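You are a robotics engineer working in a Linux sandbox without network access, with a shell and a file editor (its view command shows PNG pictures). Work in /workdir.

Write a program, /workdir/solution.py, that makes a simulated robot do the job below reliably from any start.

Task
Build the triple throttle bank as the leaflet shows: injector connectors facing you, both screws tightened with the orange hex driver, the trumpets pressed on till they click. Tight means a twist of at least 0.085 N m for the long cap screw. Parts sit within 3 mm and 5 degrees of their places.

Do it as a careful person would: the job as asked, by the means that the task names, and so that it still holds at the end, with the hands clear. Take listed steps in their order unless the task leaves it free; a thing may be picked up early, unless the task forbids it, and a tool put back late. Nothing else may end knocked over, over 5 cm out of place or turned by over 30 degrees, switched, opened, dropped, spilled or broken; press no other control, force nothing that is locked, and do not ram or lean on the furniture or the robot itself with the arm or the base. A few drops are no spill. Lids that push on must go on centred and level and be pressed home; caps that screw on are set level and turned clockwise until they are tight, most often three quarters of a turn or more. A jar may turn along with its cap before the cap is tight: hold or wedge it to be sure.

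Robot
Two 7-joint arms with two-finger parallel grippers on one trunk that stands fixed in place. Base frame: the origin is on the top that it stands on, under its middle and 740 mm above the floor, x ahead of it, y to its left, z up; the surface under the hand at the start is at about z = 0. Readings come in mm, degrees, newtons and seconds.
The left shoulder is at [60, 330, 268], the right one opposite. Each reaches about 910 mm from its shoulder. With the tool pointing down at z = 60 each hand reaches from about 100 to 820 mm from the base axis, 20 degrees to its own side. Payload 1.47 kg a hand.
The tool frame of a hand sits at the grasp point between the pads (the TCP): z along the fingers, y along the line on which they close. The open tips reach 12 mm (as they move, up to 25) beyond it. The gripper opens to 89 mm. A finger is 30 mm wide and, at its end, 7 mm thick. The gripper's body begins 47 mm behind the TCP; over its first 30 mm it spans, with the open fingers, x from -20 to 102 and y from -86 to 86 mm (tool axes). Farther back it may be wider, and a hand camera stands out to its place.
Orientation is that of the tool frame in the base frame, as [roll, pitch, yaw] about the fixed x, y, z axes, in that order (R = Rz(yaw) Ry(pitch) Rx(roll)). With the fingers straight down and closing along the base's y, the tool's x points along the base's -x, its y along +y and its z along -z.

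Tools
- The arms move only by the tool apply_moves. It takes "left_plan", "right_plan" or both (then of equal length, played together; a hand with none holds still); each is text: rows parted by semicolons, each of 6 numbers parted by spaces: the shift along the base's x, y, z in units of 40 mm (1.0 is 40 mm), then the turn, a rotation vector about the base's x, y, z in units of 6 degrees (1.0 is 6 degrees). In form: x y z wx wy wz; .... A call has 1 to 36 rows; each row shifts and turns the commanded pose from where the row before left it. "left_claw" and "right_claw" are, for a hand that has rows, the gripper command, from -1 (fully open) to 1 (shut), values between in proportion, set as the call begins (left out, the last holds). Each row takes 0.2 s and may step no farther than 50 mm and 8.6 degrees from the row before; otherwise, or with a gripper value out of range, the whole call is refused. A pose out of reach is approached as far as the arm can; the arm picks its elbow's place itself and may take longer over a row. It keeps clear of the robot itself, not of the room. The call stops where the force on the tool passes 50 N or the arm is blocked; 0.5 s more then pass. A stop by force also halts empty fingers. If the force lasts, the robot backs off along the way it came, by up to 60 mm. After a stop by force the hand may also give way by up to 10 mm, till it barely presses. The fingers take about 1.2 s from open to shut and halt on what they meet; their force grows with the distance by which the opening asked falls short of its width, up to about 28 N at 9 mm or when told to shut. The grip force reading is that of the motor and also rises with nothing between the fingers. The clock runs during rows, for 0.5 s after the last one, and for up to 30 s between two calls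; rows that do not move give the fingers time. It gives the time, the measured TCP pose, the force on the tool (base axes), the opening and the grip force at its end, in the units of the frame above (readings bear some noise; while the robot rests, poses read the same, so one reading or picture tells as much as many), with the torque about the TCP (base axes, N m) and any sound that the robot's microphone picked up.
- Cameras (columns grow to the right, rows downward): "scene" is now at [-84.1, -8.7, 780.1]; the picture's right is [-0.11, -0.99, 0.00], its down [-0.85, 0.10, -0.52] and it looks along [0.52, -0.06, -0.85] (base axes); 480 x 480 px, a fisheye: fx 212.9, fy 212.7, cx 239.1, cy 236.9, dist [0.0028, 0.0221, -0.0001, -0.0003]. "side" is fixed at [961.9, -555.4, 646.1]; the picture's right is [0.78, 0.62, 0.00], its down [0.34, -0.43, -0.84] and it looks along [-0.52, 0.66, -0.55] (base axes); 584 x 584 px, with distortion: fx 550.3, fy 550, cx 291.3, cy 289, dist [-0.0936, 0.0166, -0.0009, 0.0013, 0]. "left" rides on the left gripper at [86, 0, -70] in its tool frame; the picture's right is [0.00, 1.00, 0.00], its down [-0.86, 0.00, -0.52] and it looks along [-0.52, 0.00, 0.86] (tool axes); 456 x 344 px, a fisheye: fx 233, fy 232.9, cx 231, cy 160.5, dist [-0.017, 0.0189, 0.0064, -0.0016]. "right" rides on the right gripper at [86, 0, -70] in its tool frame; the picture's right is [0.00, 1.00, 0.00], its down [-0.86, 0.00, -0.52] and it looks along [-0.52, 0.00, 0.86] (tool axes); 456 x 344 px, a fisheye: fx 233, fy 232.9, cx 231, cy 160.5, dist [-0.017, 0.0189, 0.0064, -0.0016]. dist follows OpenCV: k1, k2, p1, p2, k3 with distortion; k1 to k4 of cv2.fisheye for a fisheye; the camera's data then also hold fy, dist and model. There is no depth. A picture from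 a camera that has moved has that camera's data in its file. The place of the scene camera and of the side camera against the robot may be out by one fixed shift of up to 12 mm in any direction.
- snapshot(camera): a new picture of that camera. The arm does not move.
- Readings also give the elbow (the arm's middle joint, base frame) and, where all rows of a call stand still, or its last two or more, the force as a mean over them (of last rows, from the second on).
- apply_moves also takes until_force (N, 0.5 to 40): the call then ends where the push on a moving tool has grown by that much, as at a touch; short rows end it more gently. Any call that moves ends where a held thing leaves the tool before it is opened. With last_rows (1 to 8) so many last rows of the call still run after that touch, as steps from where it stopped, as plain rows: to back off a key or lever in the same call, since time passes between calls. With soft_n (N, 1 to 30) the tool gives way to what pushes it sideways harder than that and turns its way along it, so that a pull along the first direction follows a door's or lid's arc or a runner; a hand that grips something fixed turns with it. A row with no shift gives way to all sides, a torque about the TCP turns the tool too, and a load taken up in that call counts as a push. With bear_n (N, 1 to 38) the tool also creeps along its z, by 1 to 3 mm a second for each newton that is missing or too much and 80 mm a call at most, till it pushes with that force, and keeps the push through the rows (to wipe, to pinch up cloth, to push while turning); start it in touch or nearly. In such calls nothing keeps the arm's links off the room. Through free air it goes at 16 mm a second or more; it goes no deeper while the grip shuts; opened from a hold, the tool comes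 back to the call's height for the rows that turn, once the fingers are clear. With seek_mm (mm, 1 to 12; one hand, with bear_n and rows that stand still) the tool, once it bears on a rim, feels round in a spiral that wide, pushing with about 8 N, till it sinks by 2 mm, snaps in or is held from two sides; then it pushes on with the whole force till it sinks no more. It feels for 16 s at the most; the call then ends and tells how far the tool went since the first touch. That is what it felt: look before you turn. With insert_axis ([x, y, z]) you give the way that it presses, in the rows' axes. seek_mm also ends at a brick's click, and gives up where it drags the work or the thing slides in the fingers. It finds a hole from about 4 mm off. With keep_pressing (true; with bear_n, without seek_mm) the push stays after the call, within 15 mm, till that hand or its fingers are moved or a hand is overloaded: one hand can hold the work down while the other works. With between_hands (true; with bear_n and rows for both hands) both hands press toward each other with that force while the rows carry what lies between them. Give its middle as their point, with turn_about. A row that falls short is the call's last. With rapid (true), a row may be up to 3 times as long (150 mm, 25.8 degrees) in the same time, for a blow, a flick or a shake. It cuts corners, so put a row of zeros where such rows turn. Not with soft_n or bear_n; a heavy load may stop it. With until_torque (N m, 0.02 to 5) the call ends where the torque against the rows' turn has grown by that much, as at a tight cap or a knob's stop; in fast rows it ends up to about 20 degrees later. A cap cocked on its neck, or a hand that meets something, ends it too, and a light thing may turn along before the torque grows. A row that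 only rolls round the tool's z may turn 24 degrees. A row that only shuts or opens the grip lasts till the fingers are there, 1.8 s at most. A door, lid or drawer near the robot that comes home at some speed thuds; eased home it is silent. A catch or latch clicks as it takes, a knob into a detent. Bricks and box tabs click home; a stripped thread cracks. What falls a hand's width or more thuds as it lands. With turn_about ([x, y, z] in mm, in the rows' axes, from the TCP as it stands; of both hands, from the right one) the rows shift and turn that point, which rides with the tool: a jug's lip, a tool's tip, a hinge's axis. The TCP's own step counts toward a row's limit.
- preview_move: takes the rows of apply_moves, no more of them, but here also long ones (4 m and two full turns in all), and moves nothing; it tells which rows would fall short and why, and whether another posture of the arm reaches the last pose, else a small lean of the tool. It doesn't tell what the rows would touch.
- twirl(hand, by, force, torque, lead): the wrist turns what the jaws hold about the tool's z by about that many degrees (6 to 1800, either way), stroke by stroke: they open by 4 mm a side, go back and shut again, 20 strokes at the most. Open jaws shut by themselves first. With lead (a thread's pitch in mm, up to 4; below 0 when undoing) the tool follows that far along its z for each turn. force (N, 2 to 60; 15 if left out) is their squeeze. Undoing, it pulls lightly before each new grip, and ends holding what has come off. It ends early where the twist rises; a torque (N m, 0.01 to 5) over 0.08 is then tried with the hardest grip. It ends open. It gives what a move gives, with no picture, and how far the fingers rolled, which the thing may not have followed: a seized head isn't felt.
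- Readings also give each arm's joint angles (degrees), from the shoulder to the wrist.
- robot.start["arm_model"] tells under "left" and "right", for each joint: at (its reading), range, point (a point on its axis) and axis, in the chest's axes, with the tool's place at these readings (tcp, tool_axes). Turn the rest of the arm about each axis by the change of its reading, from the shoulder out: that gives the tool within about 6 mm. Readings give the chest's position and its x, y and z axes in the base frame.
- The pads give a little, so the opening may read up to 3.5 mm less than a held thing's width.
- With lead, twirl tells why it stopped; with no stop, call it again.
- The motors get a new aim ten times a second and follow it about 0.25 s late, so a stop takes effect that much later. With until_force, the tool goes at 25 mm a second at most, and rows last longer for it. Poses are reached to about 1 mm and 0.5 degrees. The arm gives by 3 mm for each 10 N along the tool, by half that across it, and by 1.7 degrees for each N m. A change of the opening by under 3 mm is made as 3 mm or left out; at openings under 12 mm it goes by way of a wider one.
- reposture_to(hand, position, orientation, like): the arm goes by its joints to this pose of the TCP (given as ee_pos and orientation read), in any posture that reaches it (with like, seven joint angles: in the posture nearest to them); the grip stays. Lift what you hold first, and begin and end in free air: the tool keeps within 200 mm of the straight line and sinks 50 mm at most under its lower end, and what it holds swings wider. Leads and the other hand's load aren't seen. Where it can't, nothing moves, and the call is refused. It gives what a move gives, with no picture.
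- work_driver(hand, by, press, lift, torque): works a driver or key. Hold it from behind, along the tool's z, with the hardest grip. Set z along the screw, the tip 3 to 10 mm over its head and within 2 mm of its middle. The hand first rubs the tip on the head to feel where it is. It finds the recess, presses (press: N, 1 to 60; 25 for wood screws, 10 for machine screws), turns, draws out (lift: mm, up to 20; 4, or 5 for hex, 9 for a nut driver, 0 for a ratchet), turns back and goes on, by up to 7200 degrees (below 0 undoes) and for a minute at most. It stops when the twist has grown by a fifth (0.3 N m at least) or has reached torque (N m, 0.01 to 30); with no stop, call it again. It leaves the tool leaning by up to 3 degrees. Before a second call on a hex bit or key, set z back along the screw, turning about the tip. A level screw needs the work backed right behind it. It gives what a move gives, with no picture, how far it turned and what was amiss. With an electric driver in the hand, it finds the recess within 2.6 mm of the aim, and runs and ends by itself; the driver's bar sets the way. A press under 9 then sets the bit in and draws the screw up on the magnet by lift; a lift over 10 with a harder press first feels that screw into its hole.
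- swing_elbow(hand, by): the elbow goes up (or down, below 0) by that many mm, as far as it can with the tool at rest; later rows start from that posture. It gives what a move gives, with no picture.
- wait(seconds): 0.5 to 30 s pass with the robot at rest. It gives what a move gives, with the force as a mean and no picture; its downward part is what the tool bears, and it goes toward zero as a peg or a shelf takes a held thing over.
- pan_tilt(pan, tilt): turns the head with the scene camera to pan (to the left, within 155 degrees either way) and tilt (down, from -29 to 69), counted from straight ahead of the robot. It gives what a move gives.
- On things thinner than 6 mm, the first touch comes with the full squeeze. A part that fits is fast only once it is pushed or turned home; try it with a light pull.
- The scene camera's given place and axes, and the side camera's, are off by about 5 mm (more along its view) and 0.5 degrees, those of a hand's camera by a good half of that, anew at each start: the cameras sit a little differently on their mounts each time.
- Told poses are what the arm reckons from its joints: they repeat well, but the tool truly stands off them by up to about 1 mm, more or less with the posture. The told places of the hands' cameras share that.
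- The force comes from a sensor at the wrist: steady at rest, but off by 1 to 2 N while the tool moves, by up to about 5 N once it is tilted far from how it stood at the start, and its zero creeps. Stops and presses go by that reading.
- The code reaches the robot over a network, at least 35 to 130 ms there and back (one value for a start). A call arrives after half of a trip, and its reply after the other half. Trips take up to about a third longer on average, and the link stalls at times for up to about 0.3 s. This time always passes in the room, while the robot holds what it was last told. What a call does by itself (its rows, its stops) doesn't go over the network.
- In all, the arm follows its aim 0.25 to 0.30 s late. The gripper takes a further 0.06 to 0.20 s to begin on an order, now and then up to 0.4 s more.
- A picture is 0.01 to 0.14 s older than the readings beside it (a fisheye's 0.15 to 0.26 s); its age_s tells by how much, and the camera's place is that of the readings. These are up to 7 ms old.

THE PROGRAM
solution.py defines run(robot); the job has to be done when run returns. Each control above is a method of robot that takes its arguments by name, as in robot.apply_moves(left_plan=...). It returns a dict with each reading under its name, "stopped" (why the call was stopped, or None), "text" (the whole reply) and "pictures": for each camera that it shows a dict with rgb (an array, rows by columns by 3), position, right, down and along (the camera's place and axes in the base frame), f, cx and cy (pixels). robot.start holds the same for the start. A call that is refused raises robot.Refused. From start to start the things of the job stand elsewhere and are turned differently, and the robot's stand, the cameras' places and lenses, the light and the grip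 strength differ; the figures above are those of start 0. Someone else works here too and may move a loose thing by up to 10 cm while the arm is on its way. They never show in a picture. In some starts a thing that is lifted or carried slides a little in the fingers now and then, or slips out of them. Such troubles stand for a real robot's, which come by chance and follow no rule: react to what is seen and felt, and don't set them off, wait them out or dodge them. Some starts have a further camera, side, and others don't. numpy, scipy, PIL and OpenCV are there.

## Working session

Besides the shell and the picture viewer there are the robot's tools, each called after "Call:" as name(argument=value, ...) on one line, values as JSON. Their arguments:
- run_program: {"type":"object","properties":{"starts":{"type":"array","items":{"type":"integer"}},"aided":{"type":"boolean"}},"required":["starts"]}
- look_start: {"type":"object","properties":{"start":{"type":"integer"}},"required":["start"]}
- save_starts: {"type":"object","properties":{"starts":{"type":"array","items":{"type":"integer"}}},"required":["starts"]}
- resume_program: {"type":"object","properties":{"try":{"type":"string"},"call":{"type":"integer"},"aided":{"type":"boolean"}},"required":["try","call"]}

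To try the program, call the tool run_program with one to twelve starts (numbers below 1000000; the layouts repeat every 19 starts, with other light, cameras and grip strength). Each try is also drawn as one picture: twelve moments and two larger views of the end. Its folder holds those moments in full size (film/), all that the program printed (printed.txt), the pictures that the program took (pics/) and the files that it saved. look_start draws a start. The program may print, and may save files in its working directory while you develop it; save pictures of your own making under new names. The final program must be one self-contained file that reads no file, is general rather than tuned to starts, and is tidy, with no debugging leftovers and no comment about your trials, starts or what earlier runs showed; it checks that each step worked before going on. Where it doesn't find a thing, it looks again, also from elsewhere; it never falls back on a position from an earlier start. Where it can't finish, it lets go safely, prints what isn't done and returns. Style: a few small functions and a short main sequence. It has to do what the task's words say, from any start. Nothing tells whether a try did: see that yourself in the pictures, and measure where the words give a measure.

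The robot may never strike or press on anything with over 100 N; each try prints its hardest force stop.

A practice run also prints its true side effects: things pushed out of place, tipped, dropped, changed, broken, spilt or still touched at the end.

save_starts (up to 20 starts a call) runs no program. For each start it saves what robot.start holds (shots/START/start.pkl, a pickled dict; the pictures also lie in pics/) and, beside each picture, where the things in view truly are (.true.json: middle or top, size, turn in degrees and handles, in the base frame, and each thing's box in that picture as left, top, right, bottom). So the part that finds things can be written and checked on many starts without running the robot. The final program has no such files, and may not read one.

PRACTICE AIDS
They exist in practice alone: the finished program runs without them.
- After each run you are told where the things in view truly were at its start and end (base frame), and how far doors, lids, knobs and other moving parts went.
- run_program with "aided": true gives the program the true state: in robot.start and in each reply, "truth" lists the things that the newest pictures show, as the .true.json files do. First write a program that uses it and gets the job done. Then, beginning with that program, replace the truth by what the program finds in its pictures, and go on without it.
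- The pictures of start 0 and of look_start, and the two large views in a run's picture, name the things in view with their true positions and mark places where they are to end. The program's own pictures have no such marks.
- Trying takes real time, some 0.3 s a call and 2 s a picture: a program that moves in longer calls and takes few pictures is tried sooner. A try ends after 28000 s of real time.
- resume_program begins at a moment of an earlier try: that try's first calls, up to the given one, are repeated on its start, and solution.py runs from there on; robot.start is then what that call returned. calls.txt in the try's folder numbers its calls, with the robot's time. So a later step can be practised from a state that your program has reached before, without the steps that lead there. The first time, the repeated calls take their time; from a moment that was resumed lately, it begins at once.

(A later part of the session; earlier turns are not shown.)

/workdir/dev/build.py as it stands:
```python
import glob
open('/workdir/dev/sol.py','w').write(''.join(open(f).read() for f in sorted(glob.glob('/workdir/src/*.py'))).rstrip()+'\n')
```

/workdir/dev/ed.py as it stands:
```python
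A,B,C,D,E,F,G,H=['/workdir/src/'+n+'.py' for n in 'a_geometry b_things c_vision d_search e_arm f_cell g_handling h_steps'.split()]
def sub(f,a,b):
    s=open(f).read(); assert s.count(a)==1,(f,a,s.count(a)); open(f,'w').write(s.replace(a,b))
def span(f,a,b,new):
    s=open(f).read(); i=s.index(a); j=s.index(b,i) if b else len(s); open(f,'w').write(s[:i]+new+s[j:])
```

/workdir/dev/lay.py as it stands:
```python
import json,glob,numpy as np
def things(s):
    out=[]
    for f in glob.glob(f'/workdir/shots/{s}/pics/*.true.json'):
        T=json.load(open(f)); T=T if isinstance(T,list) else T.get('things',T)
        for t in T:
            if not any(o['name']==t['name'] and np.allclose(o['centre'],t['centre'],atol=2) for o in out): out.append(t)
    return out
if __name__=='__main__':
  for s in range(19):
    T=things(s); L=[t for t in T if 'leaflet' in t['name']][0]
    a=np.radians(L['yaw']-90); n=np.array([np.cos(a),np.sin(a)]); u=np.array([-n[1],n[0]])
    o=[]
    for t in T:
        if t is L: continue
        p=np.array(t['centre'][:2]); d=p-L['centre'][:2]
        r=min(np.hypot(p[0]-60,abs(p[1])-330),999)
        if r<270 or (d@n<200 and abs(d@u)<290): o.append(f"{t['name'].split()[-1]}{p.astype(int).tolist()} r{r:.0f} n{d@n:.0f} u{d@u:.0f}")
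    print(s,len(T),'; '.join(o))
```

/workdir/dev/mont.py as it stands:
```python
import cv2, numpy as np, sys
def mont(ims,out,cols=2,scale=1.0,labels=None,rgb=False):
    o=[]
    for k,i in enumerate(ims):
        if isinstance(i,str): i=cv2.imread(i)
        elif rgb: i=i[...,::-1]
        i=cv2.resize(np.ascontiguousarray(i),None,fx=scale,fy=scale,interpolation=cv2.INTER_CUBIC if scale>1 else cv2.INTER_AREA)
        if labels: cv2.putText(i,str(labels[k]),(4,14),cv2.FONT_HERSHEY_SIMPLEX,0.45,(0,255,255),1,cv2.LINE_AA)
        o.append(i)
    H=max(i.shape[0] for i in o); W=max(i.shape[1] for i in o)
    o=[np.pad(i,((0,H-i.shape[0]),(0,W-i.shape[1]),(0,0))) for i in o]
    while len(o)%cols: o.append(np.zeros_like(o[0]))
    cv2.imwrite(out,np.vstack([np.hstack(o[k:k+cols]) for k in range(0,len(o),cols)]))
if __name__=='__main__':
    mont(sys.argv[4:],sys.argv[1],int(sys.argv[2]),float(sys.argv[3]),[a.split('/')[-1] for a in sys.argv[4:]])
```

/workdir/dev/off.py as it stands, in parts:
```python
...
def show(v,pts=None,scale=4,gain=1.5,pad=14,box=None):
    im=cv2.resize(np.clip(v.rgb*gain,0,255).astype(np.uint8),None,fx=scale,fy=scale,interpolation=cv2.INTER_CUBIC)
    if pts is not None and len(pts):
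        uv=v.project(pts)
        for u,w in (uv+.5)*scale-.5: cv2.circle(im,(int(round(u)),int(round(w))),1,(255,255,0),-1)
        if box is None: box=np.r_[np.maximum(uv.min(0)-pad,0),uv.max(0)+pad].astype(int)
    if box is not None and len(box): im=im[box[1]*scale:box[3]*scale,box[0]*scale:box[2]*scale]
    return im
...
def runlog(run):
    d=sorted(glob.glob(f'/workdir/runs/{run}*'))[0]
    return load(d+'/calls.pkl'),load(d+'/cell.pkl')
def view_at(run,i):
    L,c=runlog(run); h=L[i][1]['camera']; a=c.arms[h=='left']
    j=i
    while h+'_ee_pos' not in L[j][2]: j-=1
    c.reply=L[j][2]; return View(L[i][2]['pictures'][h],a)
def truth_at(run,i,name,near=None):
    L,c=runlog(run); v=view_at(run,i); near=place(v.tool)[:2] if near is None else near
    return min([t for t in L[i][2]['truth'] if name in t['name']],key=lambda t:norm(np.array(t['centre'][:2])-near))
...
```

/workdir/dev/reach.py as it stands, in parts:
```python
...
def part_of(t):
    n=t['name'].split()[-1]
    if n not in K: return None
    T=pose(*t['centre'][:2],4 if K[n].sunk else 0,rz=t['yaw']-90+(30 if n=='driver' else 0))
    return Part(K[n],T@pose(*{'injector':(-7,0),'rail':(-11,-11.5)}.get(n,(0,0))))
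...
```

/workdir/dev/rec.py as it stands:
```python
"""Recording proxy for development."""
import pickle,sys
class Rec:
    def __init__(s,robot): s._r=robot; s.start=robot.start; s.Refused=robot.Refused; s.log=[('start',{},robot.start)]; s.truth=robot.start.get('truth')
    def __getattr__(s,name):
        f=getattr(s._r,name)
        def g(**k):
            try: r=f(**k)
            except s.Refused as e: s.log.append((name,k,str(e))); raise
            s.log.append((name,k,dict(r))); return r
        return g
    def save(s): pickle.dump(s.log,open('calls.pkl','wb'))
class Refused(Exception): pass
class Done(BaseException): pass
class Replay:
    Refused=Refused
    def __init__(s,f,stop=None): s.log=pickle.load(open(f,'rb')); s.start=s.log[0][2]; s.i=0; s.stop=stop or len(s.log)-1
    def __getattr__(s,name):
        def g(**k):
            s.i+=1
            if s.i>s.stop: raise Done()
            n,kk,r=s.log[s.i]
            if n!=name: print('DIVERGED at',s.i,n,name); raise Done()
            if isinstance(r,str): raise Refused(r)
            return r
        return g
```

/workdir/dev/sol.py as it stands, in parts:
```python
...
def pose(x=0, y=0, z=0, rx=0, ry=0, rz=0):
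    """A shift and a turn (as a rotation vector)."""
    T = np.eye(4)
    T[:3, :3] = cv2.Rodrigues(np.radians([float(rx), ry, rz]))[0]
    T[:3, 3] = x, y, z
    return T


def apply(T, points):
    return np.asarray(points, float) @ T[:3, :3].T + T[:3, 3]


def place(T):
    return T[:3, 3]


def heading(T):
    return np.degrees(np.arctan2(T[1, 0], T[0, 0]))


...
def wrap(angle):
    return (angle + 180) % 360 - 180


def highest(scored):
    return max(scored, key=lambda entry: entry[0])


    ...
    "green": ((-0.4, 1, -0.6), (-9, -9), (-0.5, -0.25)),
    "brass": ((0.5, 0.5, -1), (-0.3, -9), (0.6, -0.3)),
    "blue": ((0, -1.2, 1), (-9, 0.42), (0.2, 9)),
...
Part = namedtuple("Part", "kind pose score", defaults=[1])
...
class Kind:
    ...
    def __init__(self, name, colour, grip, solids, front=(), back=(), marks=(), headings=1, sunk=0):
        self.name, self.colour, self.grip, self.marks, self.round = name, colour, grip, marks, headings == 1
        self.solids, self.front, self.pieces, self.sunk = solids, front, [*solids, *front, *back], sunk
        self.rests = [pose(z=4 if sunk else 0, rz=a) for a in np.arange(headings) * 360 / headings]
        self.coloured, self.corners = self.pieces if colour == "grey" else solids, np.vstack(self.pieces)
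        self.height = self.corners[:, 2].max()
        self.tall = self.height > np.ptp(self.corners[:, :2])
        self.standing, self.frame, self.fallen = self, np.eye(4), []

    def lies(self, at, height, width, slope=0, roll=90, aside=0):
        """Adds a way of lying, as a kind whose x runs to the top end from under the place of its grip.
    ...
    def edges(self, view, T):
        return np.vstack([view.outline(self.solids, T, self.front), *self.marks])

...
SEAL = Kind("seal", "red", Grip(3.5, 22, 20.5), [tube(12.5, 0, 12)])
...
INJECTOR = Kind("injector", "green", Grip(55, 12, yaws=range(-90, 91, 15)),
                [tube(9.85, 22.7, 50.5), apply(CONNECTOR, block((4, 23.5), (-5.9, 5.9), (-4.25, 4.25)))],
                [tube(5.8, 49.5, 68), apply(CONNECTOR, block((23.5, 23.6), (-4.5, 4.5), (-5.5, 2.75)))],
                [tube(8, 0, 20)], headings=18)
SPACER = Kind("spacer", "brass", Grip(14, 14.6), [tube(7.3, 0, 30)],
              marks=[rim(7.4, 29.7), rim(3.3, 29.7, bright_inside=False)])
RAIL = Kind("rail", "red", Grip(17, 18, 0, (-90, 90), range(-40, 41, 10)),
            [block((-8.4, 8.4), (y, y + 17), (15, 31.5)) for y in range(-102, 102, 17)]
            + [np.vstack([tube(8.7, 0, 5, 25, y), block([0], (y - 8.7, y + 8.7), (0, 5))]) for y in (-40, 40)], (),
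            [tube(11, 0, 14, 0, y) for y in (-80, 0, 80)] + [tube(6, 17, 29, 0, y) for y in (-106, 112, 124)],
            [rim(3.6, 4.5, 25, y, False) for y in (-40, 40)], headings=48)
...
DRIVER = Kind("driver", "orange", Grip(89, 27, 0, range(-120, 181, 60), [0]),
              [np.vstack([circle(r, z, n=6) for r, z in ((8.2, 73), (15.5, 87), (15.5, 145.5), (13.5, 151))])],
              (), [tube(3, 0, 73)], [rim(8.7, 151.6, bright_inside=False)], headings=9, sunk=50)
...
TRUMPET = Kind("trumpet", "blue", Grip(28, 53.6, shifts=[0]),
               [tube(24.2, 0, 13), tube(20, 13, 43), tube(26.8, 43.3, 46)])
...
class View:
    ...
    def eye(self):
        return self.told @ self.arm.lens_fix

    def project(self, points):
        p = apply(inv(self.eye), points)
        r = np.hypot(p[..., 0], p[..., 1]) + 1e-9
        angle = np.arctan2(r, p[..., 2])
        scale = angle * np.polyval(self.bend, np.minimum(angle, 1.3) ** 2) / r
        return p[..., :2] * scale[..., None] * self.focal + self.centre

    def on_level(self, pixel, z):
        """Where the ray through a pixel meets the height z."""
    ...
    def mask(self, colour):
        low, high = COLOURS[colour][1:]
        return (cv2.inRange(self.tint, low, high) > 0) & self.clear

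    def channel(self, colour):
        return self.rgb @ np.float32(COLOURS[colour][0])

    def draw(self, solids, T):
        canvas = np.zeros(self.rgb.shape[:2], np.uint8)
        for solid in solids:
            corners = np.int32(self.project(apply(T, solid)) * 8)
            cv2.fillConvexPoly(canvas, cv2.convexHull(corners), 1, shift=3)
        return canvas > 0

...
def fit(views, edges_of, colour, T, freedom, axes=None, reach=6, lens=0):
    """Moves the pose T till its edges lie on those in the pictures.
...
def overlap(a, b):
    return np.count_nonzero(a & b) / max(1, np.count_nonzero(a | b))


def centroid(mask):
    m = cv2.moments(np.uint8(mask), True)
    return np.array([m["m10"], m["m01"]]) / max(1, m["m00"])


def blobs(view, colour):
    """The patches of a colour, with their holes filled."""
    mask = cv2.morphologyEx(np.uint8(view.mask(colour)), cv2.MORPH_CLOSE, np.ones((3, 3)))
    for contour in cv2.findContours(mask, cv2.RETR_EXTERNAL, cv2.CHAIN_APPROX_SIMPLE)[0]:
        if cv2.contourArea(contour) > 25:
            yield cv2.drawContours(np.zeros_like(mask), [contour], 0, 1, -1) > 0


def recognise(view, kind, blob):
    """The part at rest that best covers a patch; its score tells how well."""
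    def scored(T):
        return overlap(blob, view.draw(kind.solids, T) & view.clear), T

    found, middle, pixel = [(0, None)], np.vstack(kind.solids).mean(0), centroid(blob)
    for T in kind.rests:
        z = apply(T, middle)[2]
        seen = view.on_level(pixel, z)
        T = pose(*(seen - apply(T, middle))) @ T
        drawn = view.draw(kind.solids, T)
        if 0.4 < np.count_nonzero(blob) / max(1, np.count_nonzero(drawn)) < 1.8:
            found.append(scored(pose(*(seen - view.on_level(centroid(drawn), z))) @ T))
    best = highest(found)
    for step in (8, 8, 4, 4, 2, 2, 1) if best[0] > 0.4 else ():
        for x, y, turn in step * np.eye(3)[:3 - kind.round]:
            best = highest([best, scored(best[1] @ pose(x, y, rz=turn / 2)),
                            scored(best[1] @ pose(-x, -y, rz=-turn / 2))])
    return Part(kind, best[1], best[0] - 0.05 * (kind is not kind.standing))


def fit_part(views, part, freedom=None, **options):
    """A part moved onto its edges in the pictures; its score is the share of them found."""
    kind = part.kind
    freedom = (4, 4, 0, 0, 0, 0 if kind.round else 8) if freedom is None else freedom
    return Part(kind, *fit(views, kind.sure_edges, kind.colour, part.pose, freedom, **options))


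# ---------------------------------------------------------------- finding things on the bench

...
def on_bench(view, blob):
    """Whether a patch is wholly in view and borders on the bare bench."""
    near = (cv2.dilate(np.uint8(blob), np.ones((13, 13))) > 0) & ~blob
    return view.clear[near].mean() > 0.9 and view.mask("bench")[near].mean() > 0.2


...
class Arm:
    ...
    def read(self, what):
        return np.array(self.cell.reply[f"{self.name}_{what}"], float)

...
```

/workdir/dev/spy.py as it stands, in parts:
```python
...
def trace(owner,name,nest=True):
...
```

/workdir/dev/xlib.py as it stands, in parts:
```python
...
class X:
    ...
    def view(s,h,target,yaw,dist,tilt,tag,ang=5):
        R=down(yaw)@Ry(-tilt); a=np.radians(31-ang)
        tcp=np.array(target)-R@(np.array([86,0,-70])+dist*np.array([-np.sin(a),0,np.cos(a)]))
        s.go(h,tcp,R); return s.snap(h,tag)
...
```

View /workdir/my/t23.png

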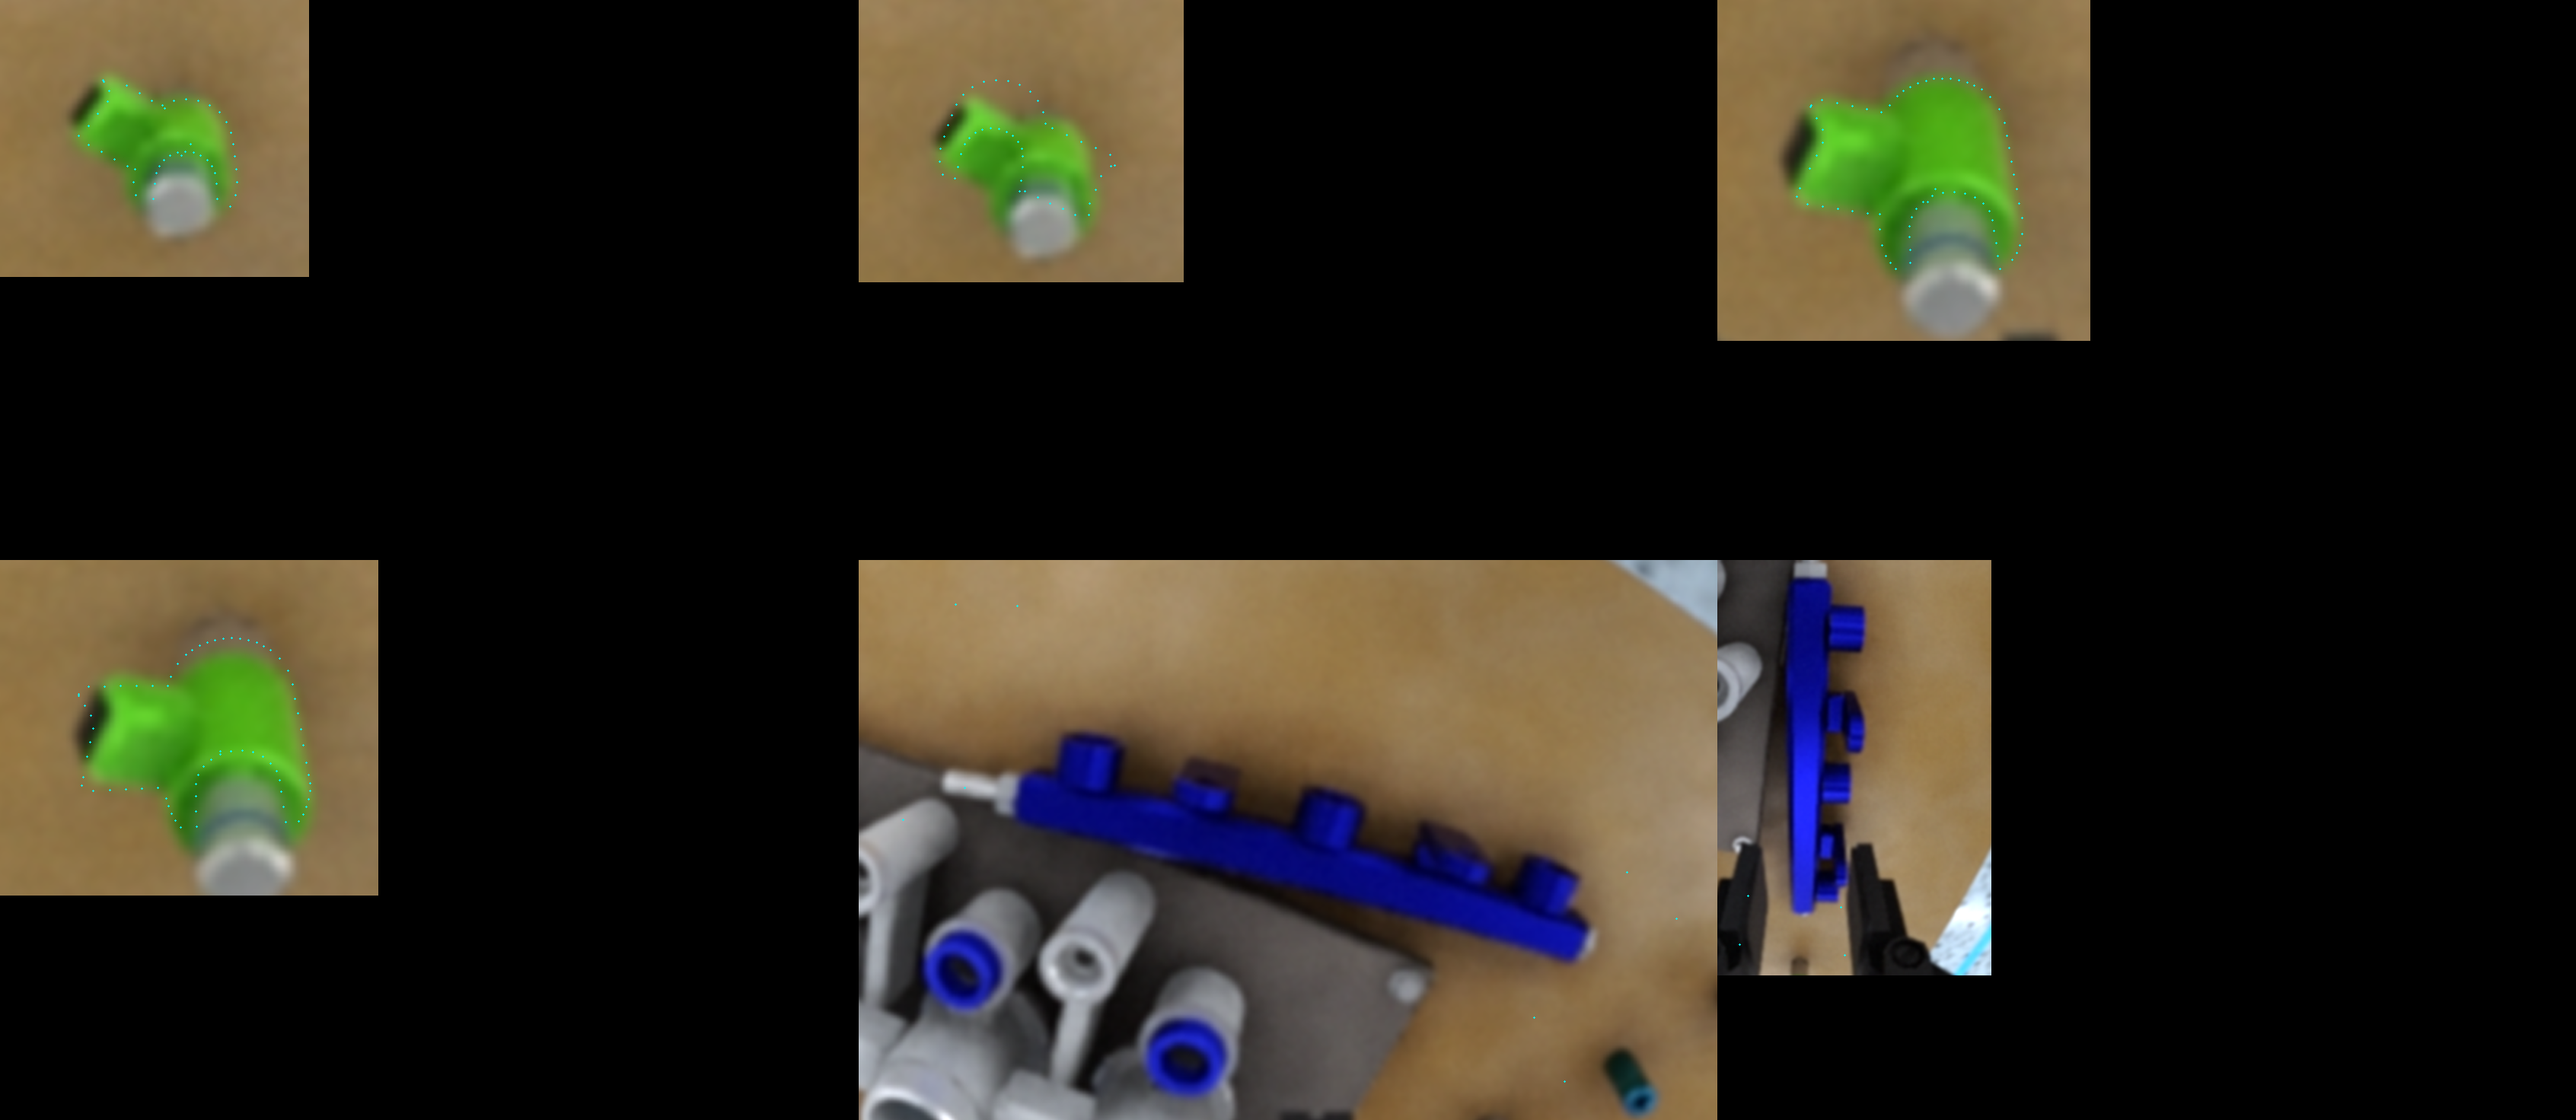

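```bash
cd /workdir/dev && cp -r ../src ../src_036 && cat > recog.py <<'EOF'
"""Offline: how well upright parts are recognised in survey and sight pictures."""
from off import *
from reach import part_of
import re,collections
kinds=[k for k in (INJECTOR,RAIL,SEAL,SPACER,TRUMPET,DRIVER) if k.name in sys.argv[1].split(',')]
out=collections.defaultdict(list)
for run in sys.argv[2:]:
    L,c=runlog(run); tr=open(f'/workdir/runs/{run}/trace.txt').read()
    for kind in kinds:
        idx=[int(i) for i in re.findall(r'> sight \w+ '+kind.name+r'.*\n(?:.*\n){0,3}?\s*#(\d+) look',tr)][:5]
        idx+=[i for i,(n,k,r) in enumerate(L[:70]) if n=='snapshot' and r['pictures'][k['camera']]['position'][2]>360]
        for i in idx:
            v=view_at(run,i); T=[p for p in (part_of(t) for t in L[i][2]['truth'] if t['tilt']<5 and t['foot_top_z'][0]<8) if p and p.kind is kind]
            for b in blobs(v,kind.colour):
                t=[p for p in T if overlap(b,v.draw(kind.solids,p.pose))>0.35]
                if not t or not on_bench(v,b): continue
                t=t[0]; qs=[recognise(v,k,b) for k in [kind,*kind.fallen]]; q=qs[0]
                if q.pose is None: out[kind.name,i>70].append((0,99,99,0)); continue
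                dh=0 if kind.round else abs(wrap((heading(q.pose)-heading(t.pose))*(6 if kind is DRIVER else 1)))
                e=(q.score,dh,norm(place(q.pose)-place(t.pose)),q.score-max([p.score for p in qs[1:]],default=0))
                out[kind.name,i>70].append(e)
                if i>70 and (dh>25 and kind is not DRIVER or e[3]<0.03): print(run,i,kind.name,np.round(e,2).tolist())
for k,v in sorted(out.items()):
    v=np.array(v,float); print(k,len(v),'score pct',np.percentile(v[:,0],[0,5,50]).round(2).tolist(),'flips',(v[:,1]>25).sum(),'dist',np.percentile(v[:,2],[50,95,100]).round(1).tolist(),'margin',np.percentile(v[:,3],[0,5,50]).round(2).tolist())
EOF
R="035_start1 035_start12 035_start16 036_start2 036_start8 036_start9 036_start7"; time python3 recog.py injector $R
python3 - <<'EOF'
from ed import *
sub(C,"""    def scored(T):
        return overlap(blob, view.draw(kind.solids, T) & view.clear), T

    found, middle, pixel = [(0, None)], np.vstack(kind.solids).mean(0), centroid(blob)
""","""    def scored(T):
        free = ~view.draw(kind.front, T)
        return overlap(blob & (free | coloured), view.draw(kind.solids, T) & view.clear & free), T

    found, coloured = [(0, None)], view.mask(kind.colour)
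    middle, pixel = np.vstack(kind.solids).mean(0), centroid(blob)
""")
EOF
python3 recog.py injector $R
```

```text
035_start12 205 injector [0.81, 17.0, 4.19, -0.01]
035_start16 273 injector [0.76, 11.0, 2.95, -0.07]
035_start16 273 injector [0.66, 159.5, 13.31, 0.03]
035_start16 280 injector [0.76, 33.0, 5.22, -0.08]
035_start16 280 injector [0.76, 15.0, 2.42, 0.03]
035_start16 375 injector [0.71, 15.0, 2.32, -0.01]
036_start2 283 injector [0.71, 163.5, 1.82, 0.11]
036_start2 323 injector [0.61, 160.5, 12.89, 0.07]
036_start2 330 injector [0.61, 163.0, 13.53, 0.06]
036_start2 337 injector [0.62, 163.0, 13.27, 0.06]
('injector', False) 94 score pct [0.46, 0.6, 0.72] flips 28 dist [2.9, 5.5, 11.8] margin [-0.1, -0.06, 0.06]
('injector', True) 34 score pct [0.59, 0.59, 0.69] flips 6 dist [2.9, 13.3, 13.5] margin [-0.08, -0.03, 0.06]
035_start16 311 injector [0.69, 7.5, 2.4, -0.02]
036_start2 243 injector [0.66, 147.5, 3.55, 0.12]
036_start2 283 injector [0.71, 136.0, 2.7, 0.08]
036_start8 276 injector [0.73, 10.0, 0.57, 0.02]
('injector', False) 94 score pct [0.6, 0.62, 0.7] flips 38 dist [2.3, 5.9, 10.0] margin [-0.1, -0.05, 0.05]
('injector', True) 34 score pct [0.66, 0.68, 0.76] flips 2 dist [1.7, 3.6, 4.0] margin [-0.02, 0.04, 0.14]
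real	0m8.558s
user	0m8.044s
sys	0m0.678s
```

```bash
cd /workdir/dev && R="035_start1 035_start12 035_start16 036_start2 036_start8 036_start9 036_start7"; python3 recog.py rail,seal,spacer,trumpet,driver $R | tail -22
python3 - <<'EOF'
from ed import *
span(C,"def recognise(","def fit_part(",'''def recognise(view, kind, blob):
    """The part at rest that best explains a patch; its score tells how well, by area and by edges."""
    def cover(T):
        free = ~view.draw(kind.front, T)
        return overlap(blob & (free | coloured), view.draw(kind.solids, T) & view.clear & free)

    guesses, coloured, middle = [], view.mask(kind.colour), np.vstack(kind.solids).mean(0)
    for T in kind.rests:
        z = apply(T, middle)[2]
        seen = view.on_level(centroid(blob), z)
        T = pose(*(seen - apply(T, middle))) @ T
        drawn = view.draw(kind.solids, T)
        if 0.4 < np.count_nonzero(blob) / max(1, np.count_nonzero(drawn)) < 1.8:
            guesses.append(pose(*(seen - view.on_level(centroid(drawn), z))) @ T)
    fitted = [fit_part([view], Part(kind, T), reach=4) for T in sorted(guesses, key=cover)[-6:] if cover(T) > 0.35]
    return max((part._replace(score=0.7 * cover(part.pose) + 0.3 * part.score - 0.05 * (kind is not kind.standing))
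                for part in fitted), key=lambda part: part.score, default=Part(kind, None, 0))


''')
EOF
echo NEW; time python3 recog.py injector,rail,seal,spacer,trumpet,driver $R | tail -32
```

```text
035_start12 309 spacer [0.52, 0.0, 1.57, -0.05]
036_start2 471 spacer [0.62, 0.0, 1.63, -0.01]
036_start9 327 spacer [0.67, 0.0, 5.69, -0.01]
('driver', False) 14 score pct [0.86, 0.86, 0.9] flips 14 dist [2.3, 3.9, 4.1] margin [0.17, 0.17, 0.24]
('driver', True) 13 score pct [0.87, 0.87, 0.89] flips 12 dist [1.1, 2.8, 3.3] margin [0.22, 0.23, 0.27]
('rail', False) 34 score pct [0.73, 0.82, 0.87] flips 1 dist [1.9, 6.7, 7.8] margin [0.73, 0.82, 0.87]
('rail', True) 10 score pct [0.87, 0.88, 0.91] flips 0 dist [1.4, 2.2, 2.5] margin [0.87, 0.88, 0.91]
('seal', False) 105 score pct [0.0, 0.74, 0.86] flips 1 dist [1.5, 3.8, 99.0] margin [-0.15, -0.01, 0.03]
('seal', True) 26 score pct [0.8, 0.82, 0.92] flips 0 dist [1.0, 2.3, 2.9] margin [0.03, 0.04, 0.15]
('spacer', False) 60 score pct [0.0, 0.43, 0.51] flips 2 dist [2.4, 8.2, 99.0] margin [-0.05, -0.01, 0.12]
('spacer', True) 19 score pct [0.0, 0.47, 0.6] flips 1 dist [1.6, 15.0, 99.0] margin [-0.05, -0.01, 0.21]
('trumpet', False) 100 score pct [0.0, 0.87, 0.95] flips 1 dist [1.2, 3.4, 99.0] margin [-0.13, 0.06, 0.09]
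('trumpet', True) 29 score pct [0.9, 0.95, 0.98] flips 0 dist [0.8, 2.3, 2.7] margin [0.09, 0.1, 0.23]
NEW
035_start12 309 spacer [0.54, 0.0, 2.26, -0.13]
036_start2 471 spacer [0.74, 0.0, 0.69, 0.03]
036_start9 327 spacer [0.77, 0.0, 1.16, 0.01]
('driver', False) 14 score pct [0.84, 0.85, 0.9] flips 3 dist [0.9, 1.8, 2.1] margin [0.28, 0.3, 0.34]
('driver', True) 13 score pct [0.9, 0.9, 0.92] flips 0 dist [0.9, 3.1, 3.7] margin [0.35, 0.36, 0.41]
('injector', False) 94 score pct [0.69, 0.7, 0.79] flips 16 dist [1.9, 4.4, 7.2] margin [-0.01, 0.03, 0.13]
('injector', True) 34 score pct [0.76, 0.77, 0.83] flips 0 dist [1.2, 3.3, 3.9] margin [0.06, 0.12, 0.25]
('rail', False) 34 score pct [0.52, 0.56, 0.83] flips 2 dist [2.0, 11.1, 23.5] margin [0.52, 0.56, 0.83]
('rail', True) 10 score pct [0.77, 0.78, 0.88] flips 0 dist [1.4, 1.7, 1.7] margin [0.77, 0.78, 0.88]
('seal', False) 105 score pct [0.0, 0.78, 0.9] flips 1 dist [1.3, 3.0, 99.0] margin [-0.12, 0.0, 0.04]
('seal', True) 26 score pct [0.86, 0.87, 0.95] flips 0 dist [1.0, 1.7, 2.0] margin [0.04, 0.06, 0.24]
('spacer', False) 60 score pct [0.0, 0.48, 0.6] flips 2 dist [1.4, 3.2, 99.0] margin [-0.14, -0.11, 0.14]
('spacer', True) 19 score pct [0.0, 0.48, 0.72] flips 1 dist [1.4, 11.9, 99.0] margin [-0.13, -0.01, 0.33]
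('trumpet', False) 100 score pct [0.0, 0.85, 0.94] flips 1 dist [1.1, 3.0, 99.0] margin [-0.13, 0.05, 0.12]
('trumpet', True) 29 score pct [0.92, 0.95, 0.97] flips 0 dist [0.8, 2.3, 2.5] margin [0.14, 0.17, 0.36]
real	1m37.915s
user	1m36.863s
sys	0m1.080s
```

```bash
cd /workdir/dev && cat > t24.py <<'EOF'
from off import *
import re
from reach import part_of
ims=[];lab=[]
for run in "035_start1 035_start12 035_start16 036_start2 036_start8 036_start9 035_start7".split():
    L,c=runlog(run); tr=open(f'/workdir/runs/{run}/trace.txt').read()
    idx=[int(i) for i in re.findall(r'> sight \w+ spacer.*\n(?:.*\n){0,3}?\s*#(\d+) look',tr)][:3]
    for i in idx:
        v=view_at(run,i); t=truth_at(run,i,'spacer'); u=v.project(np.array(t['centre'],float)).astype(int)
        box=np.r_[u-20,u+20]; im=show(v,None,4,2,box=box); m=cv2.resize(np.uint8(v.mask('brass')[box[1]:box[3],box[0]:box[2]])*255,None,fx=4,fy=4,interpolation=0)
        ch=cv2.resize(np.uint8(np.clip(128+3*v.channel('brass')[box[1]:box[3],box[0]:box[2]],0,255)),None,fx=4,fy=4,interpolation=0)
        ims.append(np.hstack([im,np.dstack([m]*3),np.dstack([ch]*3)])); lab.append(f'{run[2:]} {i}')
mont(ims,'../my/t24.png',3,labels=lab,rgb=True)
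EOF
python3 t24.py
```

```text
(no output)
```

View /workdir/my/t24.png

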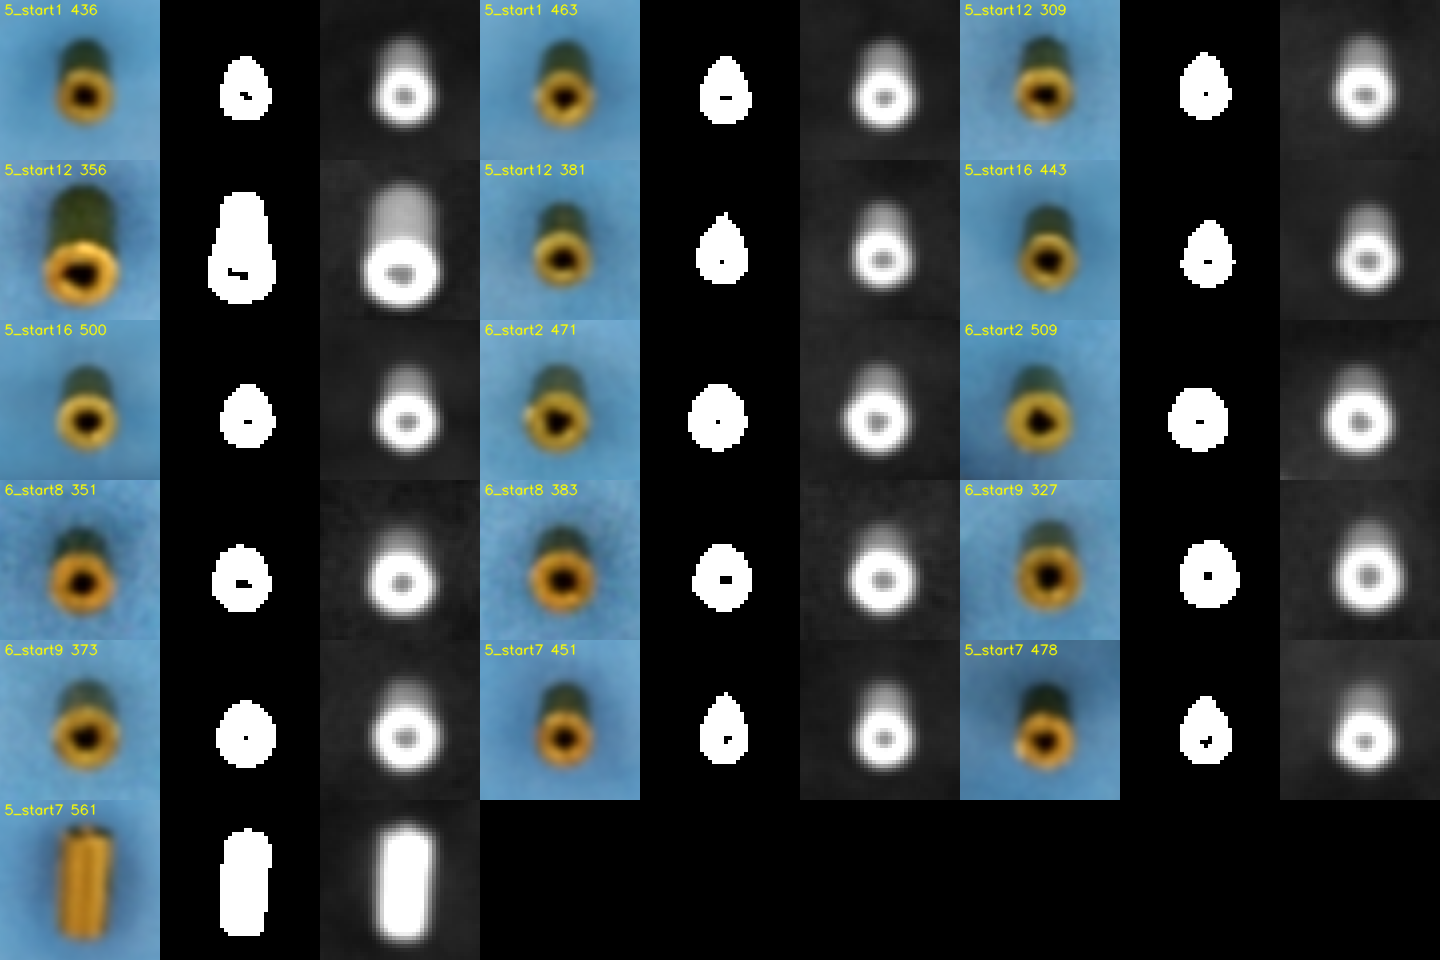

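```bash
cd /workdir/dev && R="035_start1 035_start12 035_start16 036_start2 036_start8 036_start9 036_start7"; python3 - <<'EOF'
from ed import *
sub(B,'(-0.3, -9), (0.6, -0.3)','(-0.42, -9), (0.6, -0.12)')
sub(C,"Part(kind, T), reach=4)","Part(kind, T))")
EOF
python3 recog.py rail,spacer $R > /tmp/a.txt & sleep 3; python3 recog.py injector,seal,driver $R | tail -32; wait; cat /tmp/a.txt
```

```text
035_start16 311 injector [0.74, 26.47, 1.48, 0.1]
('driver', False) 14 score pct [0.84, 0.85, 0.9] flips 3 dist [1.0, 1.9, 2.1] margin [0.25, 0.25, 0.29]
('driver', True) 13 score pct [0.9, 0.9, 0.92] flips 0 dist [0.8, 3.1, 3.7] margin [0.35, 0.36, 0.4]
('injector', False) 94 score pct [0.68, 0.71, 0.79] flips 17 dist [2.0, 4.6, 7.1] margin [0.0, 0.03, 0.13]
('injector', True) 34 score pct [0.74, 0.78, 0.83] flips 1 dist [1.2, 3.3, 3.8] margin [0.06, 0.1, 0.24]
('seal', False) 105 score pct [0.0, 0.78, 0.9] flips 1 dist [1.3, 3.1, 99.0] margin [-0.11, 0.0, 0.05]
('seal', True) 26 score pct [0.85, 0.87, 0.95] flips 0 dist [1.1, 1.8, 2.0] margin [0.05, 0.05, 0.24]
035_start1 436 spacer [0.52, 0.0, 4.06, -0.23]
035_start12 309 spacer [0.64, 0.0, 2.24, -0.14]
036_start9 327 spacer [0.86, 0.0, 1.14, 0.03]
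('rail', False) 34 score pct [0.51, 0.58, 0.83] flips 2 dist [2.0, 7.9, 24.3] margin [0.51, 0.58, 0.83]
('rail', True) 10 score pct [0.78, 0.79, 0.89] flips 0 dist [1.3, 1.8, 1.8] margin [0.78, 0.79, 0.89]
('spacer', False) 67 score pct [0.35, 0.54, 0.69] flips 0 dist [1.5, 3.6, 10.2] margin [-0.24, -0.17, 0.0]
('spacer', True) 19 score pct [0.52, 0.63, 0.81] flips 0 dist [1.4, 2.4, 4.1] margin [-0.23, -0.15, 0.34]
```

```bash
cd /workdir/dev && R="035_start1 035_start12 035_start16 036_start2 036_start8 036_start9 036_start7"; python3 - <<'EOF'
from ed import *
span(C,"    fitted = [fit_part","def fit_part(",'''    found = [(0, None)]
    for T in sorted((T for T in guesses if cover(T) > 0.35), key=cover)[-6:]:
        T, share = fit([view], kind.edges, kind.colour, T, kind.freedom, T, reach=4)
        found.append((0.7 * cover(T) + 0.3 * share - 0.05 * (kind is not kind.standing), T))
    return Part(kind, *highest(found)[::-1])


''')
span(C,"def fit_part(",None,'''def fit_part(views, part, freedom=None, **options):
    """A part moved onto its edges in the pictures; its score is the share of them found."""
    kind = part.kind
    return Part(kind, *fit(views, kind.sure_edges, kind.colour, part.pose, freedom or kind.freedom, part.pose,
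                           **options))


''')
sub(B,"""        self.standing, self.frame, self.fallen = self, np.eye(4), []
""","""        self.standing, self.frame, self.fallen = self, np.eye(4), []
        self.freedom = (4, 4, 0, 0, 0, 0 if self.round else 8)
""")
EOF
cat > t25.py <<'EOF'
from off import *
for run,i in (('035_start7',561),):
    v=view_at(run,i)
    for b in blobs(v,'brass'):
        print([(k.name,round(recognise(v,k,b).score,2)) for k in (SPACER,*SPACER.fallen)],centroid(b))
EOF
python3 recog.py rail,spacer $R > /tmp/a.txt & sleep 3; python3 t25.py; wait; cat /tmp/a.txt
```

```text
[('spacer', 0), ('fallen spacer', 0)] [124.3 202.4]
[('spacer', 0), ('fallen spacer', 0)] [426.8 229.7]
[('spacer', 0), ('fallen spacer', 0)] [ 83.7 168.9]
[('spacer', 0), ('fallen spacer', 0)] [ 38.  169.8]
[('spacer', np.float64(0.64)), ('fallen spacer', np.float64(0.83))] [229.8 113.3]
035_start1 436 spacer [0.58, 0.0, 2.05, -0.15]
035_start12 309 spacer [0.66, 0.0, 1.02, -0.12]
036_start2 471 spacer [0.8, 0.0, 1.88, -0.02]
036_start9 327 spacer [0.85, 0.0, 1.6, 0.02]
('rail', False) 34 score pct [0.52, 0.56, 0.83] flips 2 dist [2.0, 11.1, 23.5] margin [0.52, 0.56, 0.83]
('rail', True) 10 score pct [0.77, 0.78, 0.88] flips 0 dist [1.4, 1.7, 1.7] margin [0.77, 0.78, 0.88]
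('spacer', False) 67 score pct [0.35, 0.57, 0.68] flips 0 dist [1.1, 2.7, 10.7] margin [-0.21, -0.13, 0.03]
('spacer', True) 19 score pct [0.58, 0.65, 0.79] flips 0 dist [1.3, 2.0, 2.0] margin [-0.15, -0.12, 0.34]
```

```bash
cd /workdir/dev && R="035_start1 035_start12 035_start16 036_start2 036_start8 036_start9 036_start7"; python3 - <<'EOF'
from ed import *
span(C,"    found = [(0, None)]\n","def fit_part(",'''    fits = [fit([view], kind.edges, kind.colour, T, kind.freedom, T, reach=4)
            for T in sorted(guesses, key=cover)[-6:] if cover(T) > 0.35]
    if not fits:
        return Part(kind, None, 0)
    part = fit_part([view], Part(kind, highest((cover(T) + share, T) for T, share in fits)[1]), reach=3)
    return part._replace(score=0.6 * cover(part.pose) + 0.4 * part.score - 0.07 * (kind is not kind.standing))


''')
EOF
python3 recog.py rail,spacer $R > /tmp/a.txt & sleep 3; python3 t25.py | tail -1; python3 recog.py injector,seal,trumpet,driver $R | tail -32; wait; cat /tmp/a.txt
```

```text
[('spacer', np.float64(0.58)), ('fallen spacer', np.float64(0.83))] [229.8 113.3]
('driver', False) 14 score pct [0.82, 0.83, 0.91] flips 3 dist [0.9, 2.1, 2.1] margin [0.33, 0.35, 0.37]
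('driver', True) 13 score pct [0.91, 0.91, 0.93] flips 0 dist [0.9, 3.1, 3.7] margin [0.4, 0.41, 0.47]
('injector', False) 94 score pct [0.69, 0.71, 0.8] flips 16 dist [2.1, 4.9, 7.3] margin [0.04, 0.06, 0.18]
('injector', True) 34 score pct [0.78, 0.8, 0.84] flips 0 dist [1.2, 3.2, 3.8] margin [0.09, 0.17, 0.32]
('seal', False) 105 score pct [0.0, 0.81, 0.91] flips 1 dist [1.3, 3.0, 99.0] margin [-0.14, 0.03, 0.08]
('seal', True) 26 score pct [0.88, 0.89, 0.96] flips 0 dist [1.0, 1.7, 2.0] margin [0.07, 0.08, 0.31]
('trumpet', False) 100 score pct [0.0, 0.84, 0.94] flips 1 dist [1.1, 2.8, 99.0] margin [-0.12, 0.08, 0.16]
('trumpet', True) 29 score pct [0.92, 0.94, 0.97] flips 0 dist [0.8, 2.3, 2.5] margin [0.17, 0.21, 0.43]
035_start1 436 spacer [0.5, 0.0, 3.81, -0.22]
035_start12 309 spacer [0.63, 0.0, 2.36, -0.15]
('rail', False) 34 score pct [0.49, 0.52, 0.81] flips 1 dist [2.0, 14.2, 23.2] margin [0.49, 0.52, 0.81]
('rail', True) 10 score pct [0.73, 0.76, 0.87] flips 0 dist [1.3, 1.6, 1.7] margin [0.73, 0.76, 0.87]
('spacer', False) 67 score pct [0.34, 0.54, 0.71] flips 0 dist [1.5, 3.8, 10.7] margin [-0.21, -0.16, 0.04]
('spacer', True) 19 score pct [0.5, 0.62, 0.84] flips 0 dist [1.4, 2.5, 3.8] margin [-0.22, -0.15, 0.41]
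```

```bash
cd /workdir/dev && cat > t25.py <<'EOF'
from off import *
import sol
ims=[]
old=sol.fit
for run,i in (('035_start1',436),('035_start12',309),('035_start16',443)):
    v=view_at(run,i); t=truth_at(run,i,'spacer'); u=v.project(np.array(t['centre'],float)).astype(int); box=np.r_[u-20,u+20]
    def fit(views,e,col,T,*a,**k):
        r=old(views,e,col,T,*a,**k); print(place(T),'->',place(r[0]),round(r[1],2),t['centre'])
        ims.append(show(v,apply(T,e(v,T).mean(1)),8,2,box=box)); ims.append(show(v,apply(r[0],e(v,r[0]).mean(1)),8,2,box=box)); return r
    sol.fit=fit
    for b in blobs(v,'brass'):
        if norm(centroid(b)-u)<15: recognise(v,SPACER,b)
mont(ims,'../my/t25.png',4,rgb=True)
EOF
python3 t25.py
```

```text
[587.7 -14.    0. ] -> [589.6 -12.8  -0. ] 0.99 [588.0, -13.0, 15.0]
[589.6 -12.8  -0. ] -> [589.7 -12.7  -0. ] 1.0 [588.0, -13.0, 15.0]
[ 405.6 -449.9   -0. ] -> [ 408. -450.   -0.] 0.96 [406.0, -450.0, 15.0]
[ 408. -450.   -0.] -> [ 408.2 -450.    -0. ] 1.0 [406.0, -450.0, 15.0]
[ 512.2 -248.4    0. ] -> [ 514.5 -248.4   -0. ] 0.94 [514.0, -247.0, 15.0]
[ 514.5 -248.4   -0. ] -> [ 514.7 -248.4   -0. ] 1.0 [514.0, -247.0, 15.0]
```

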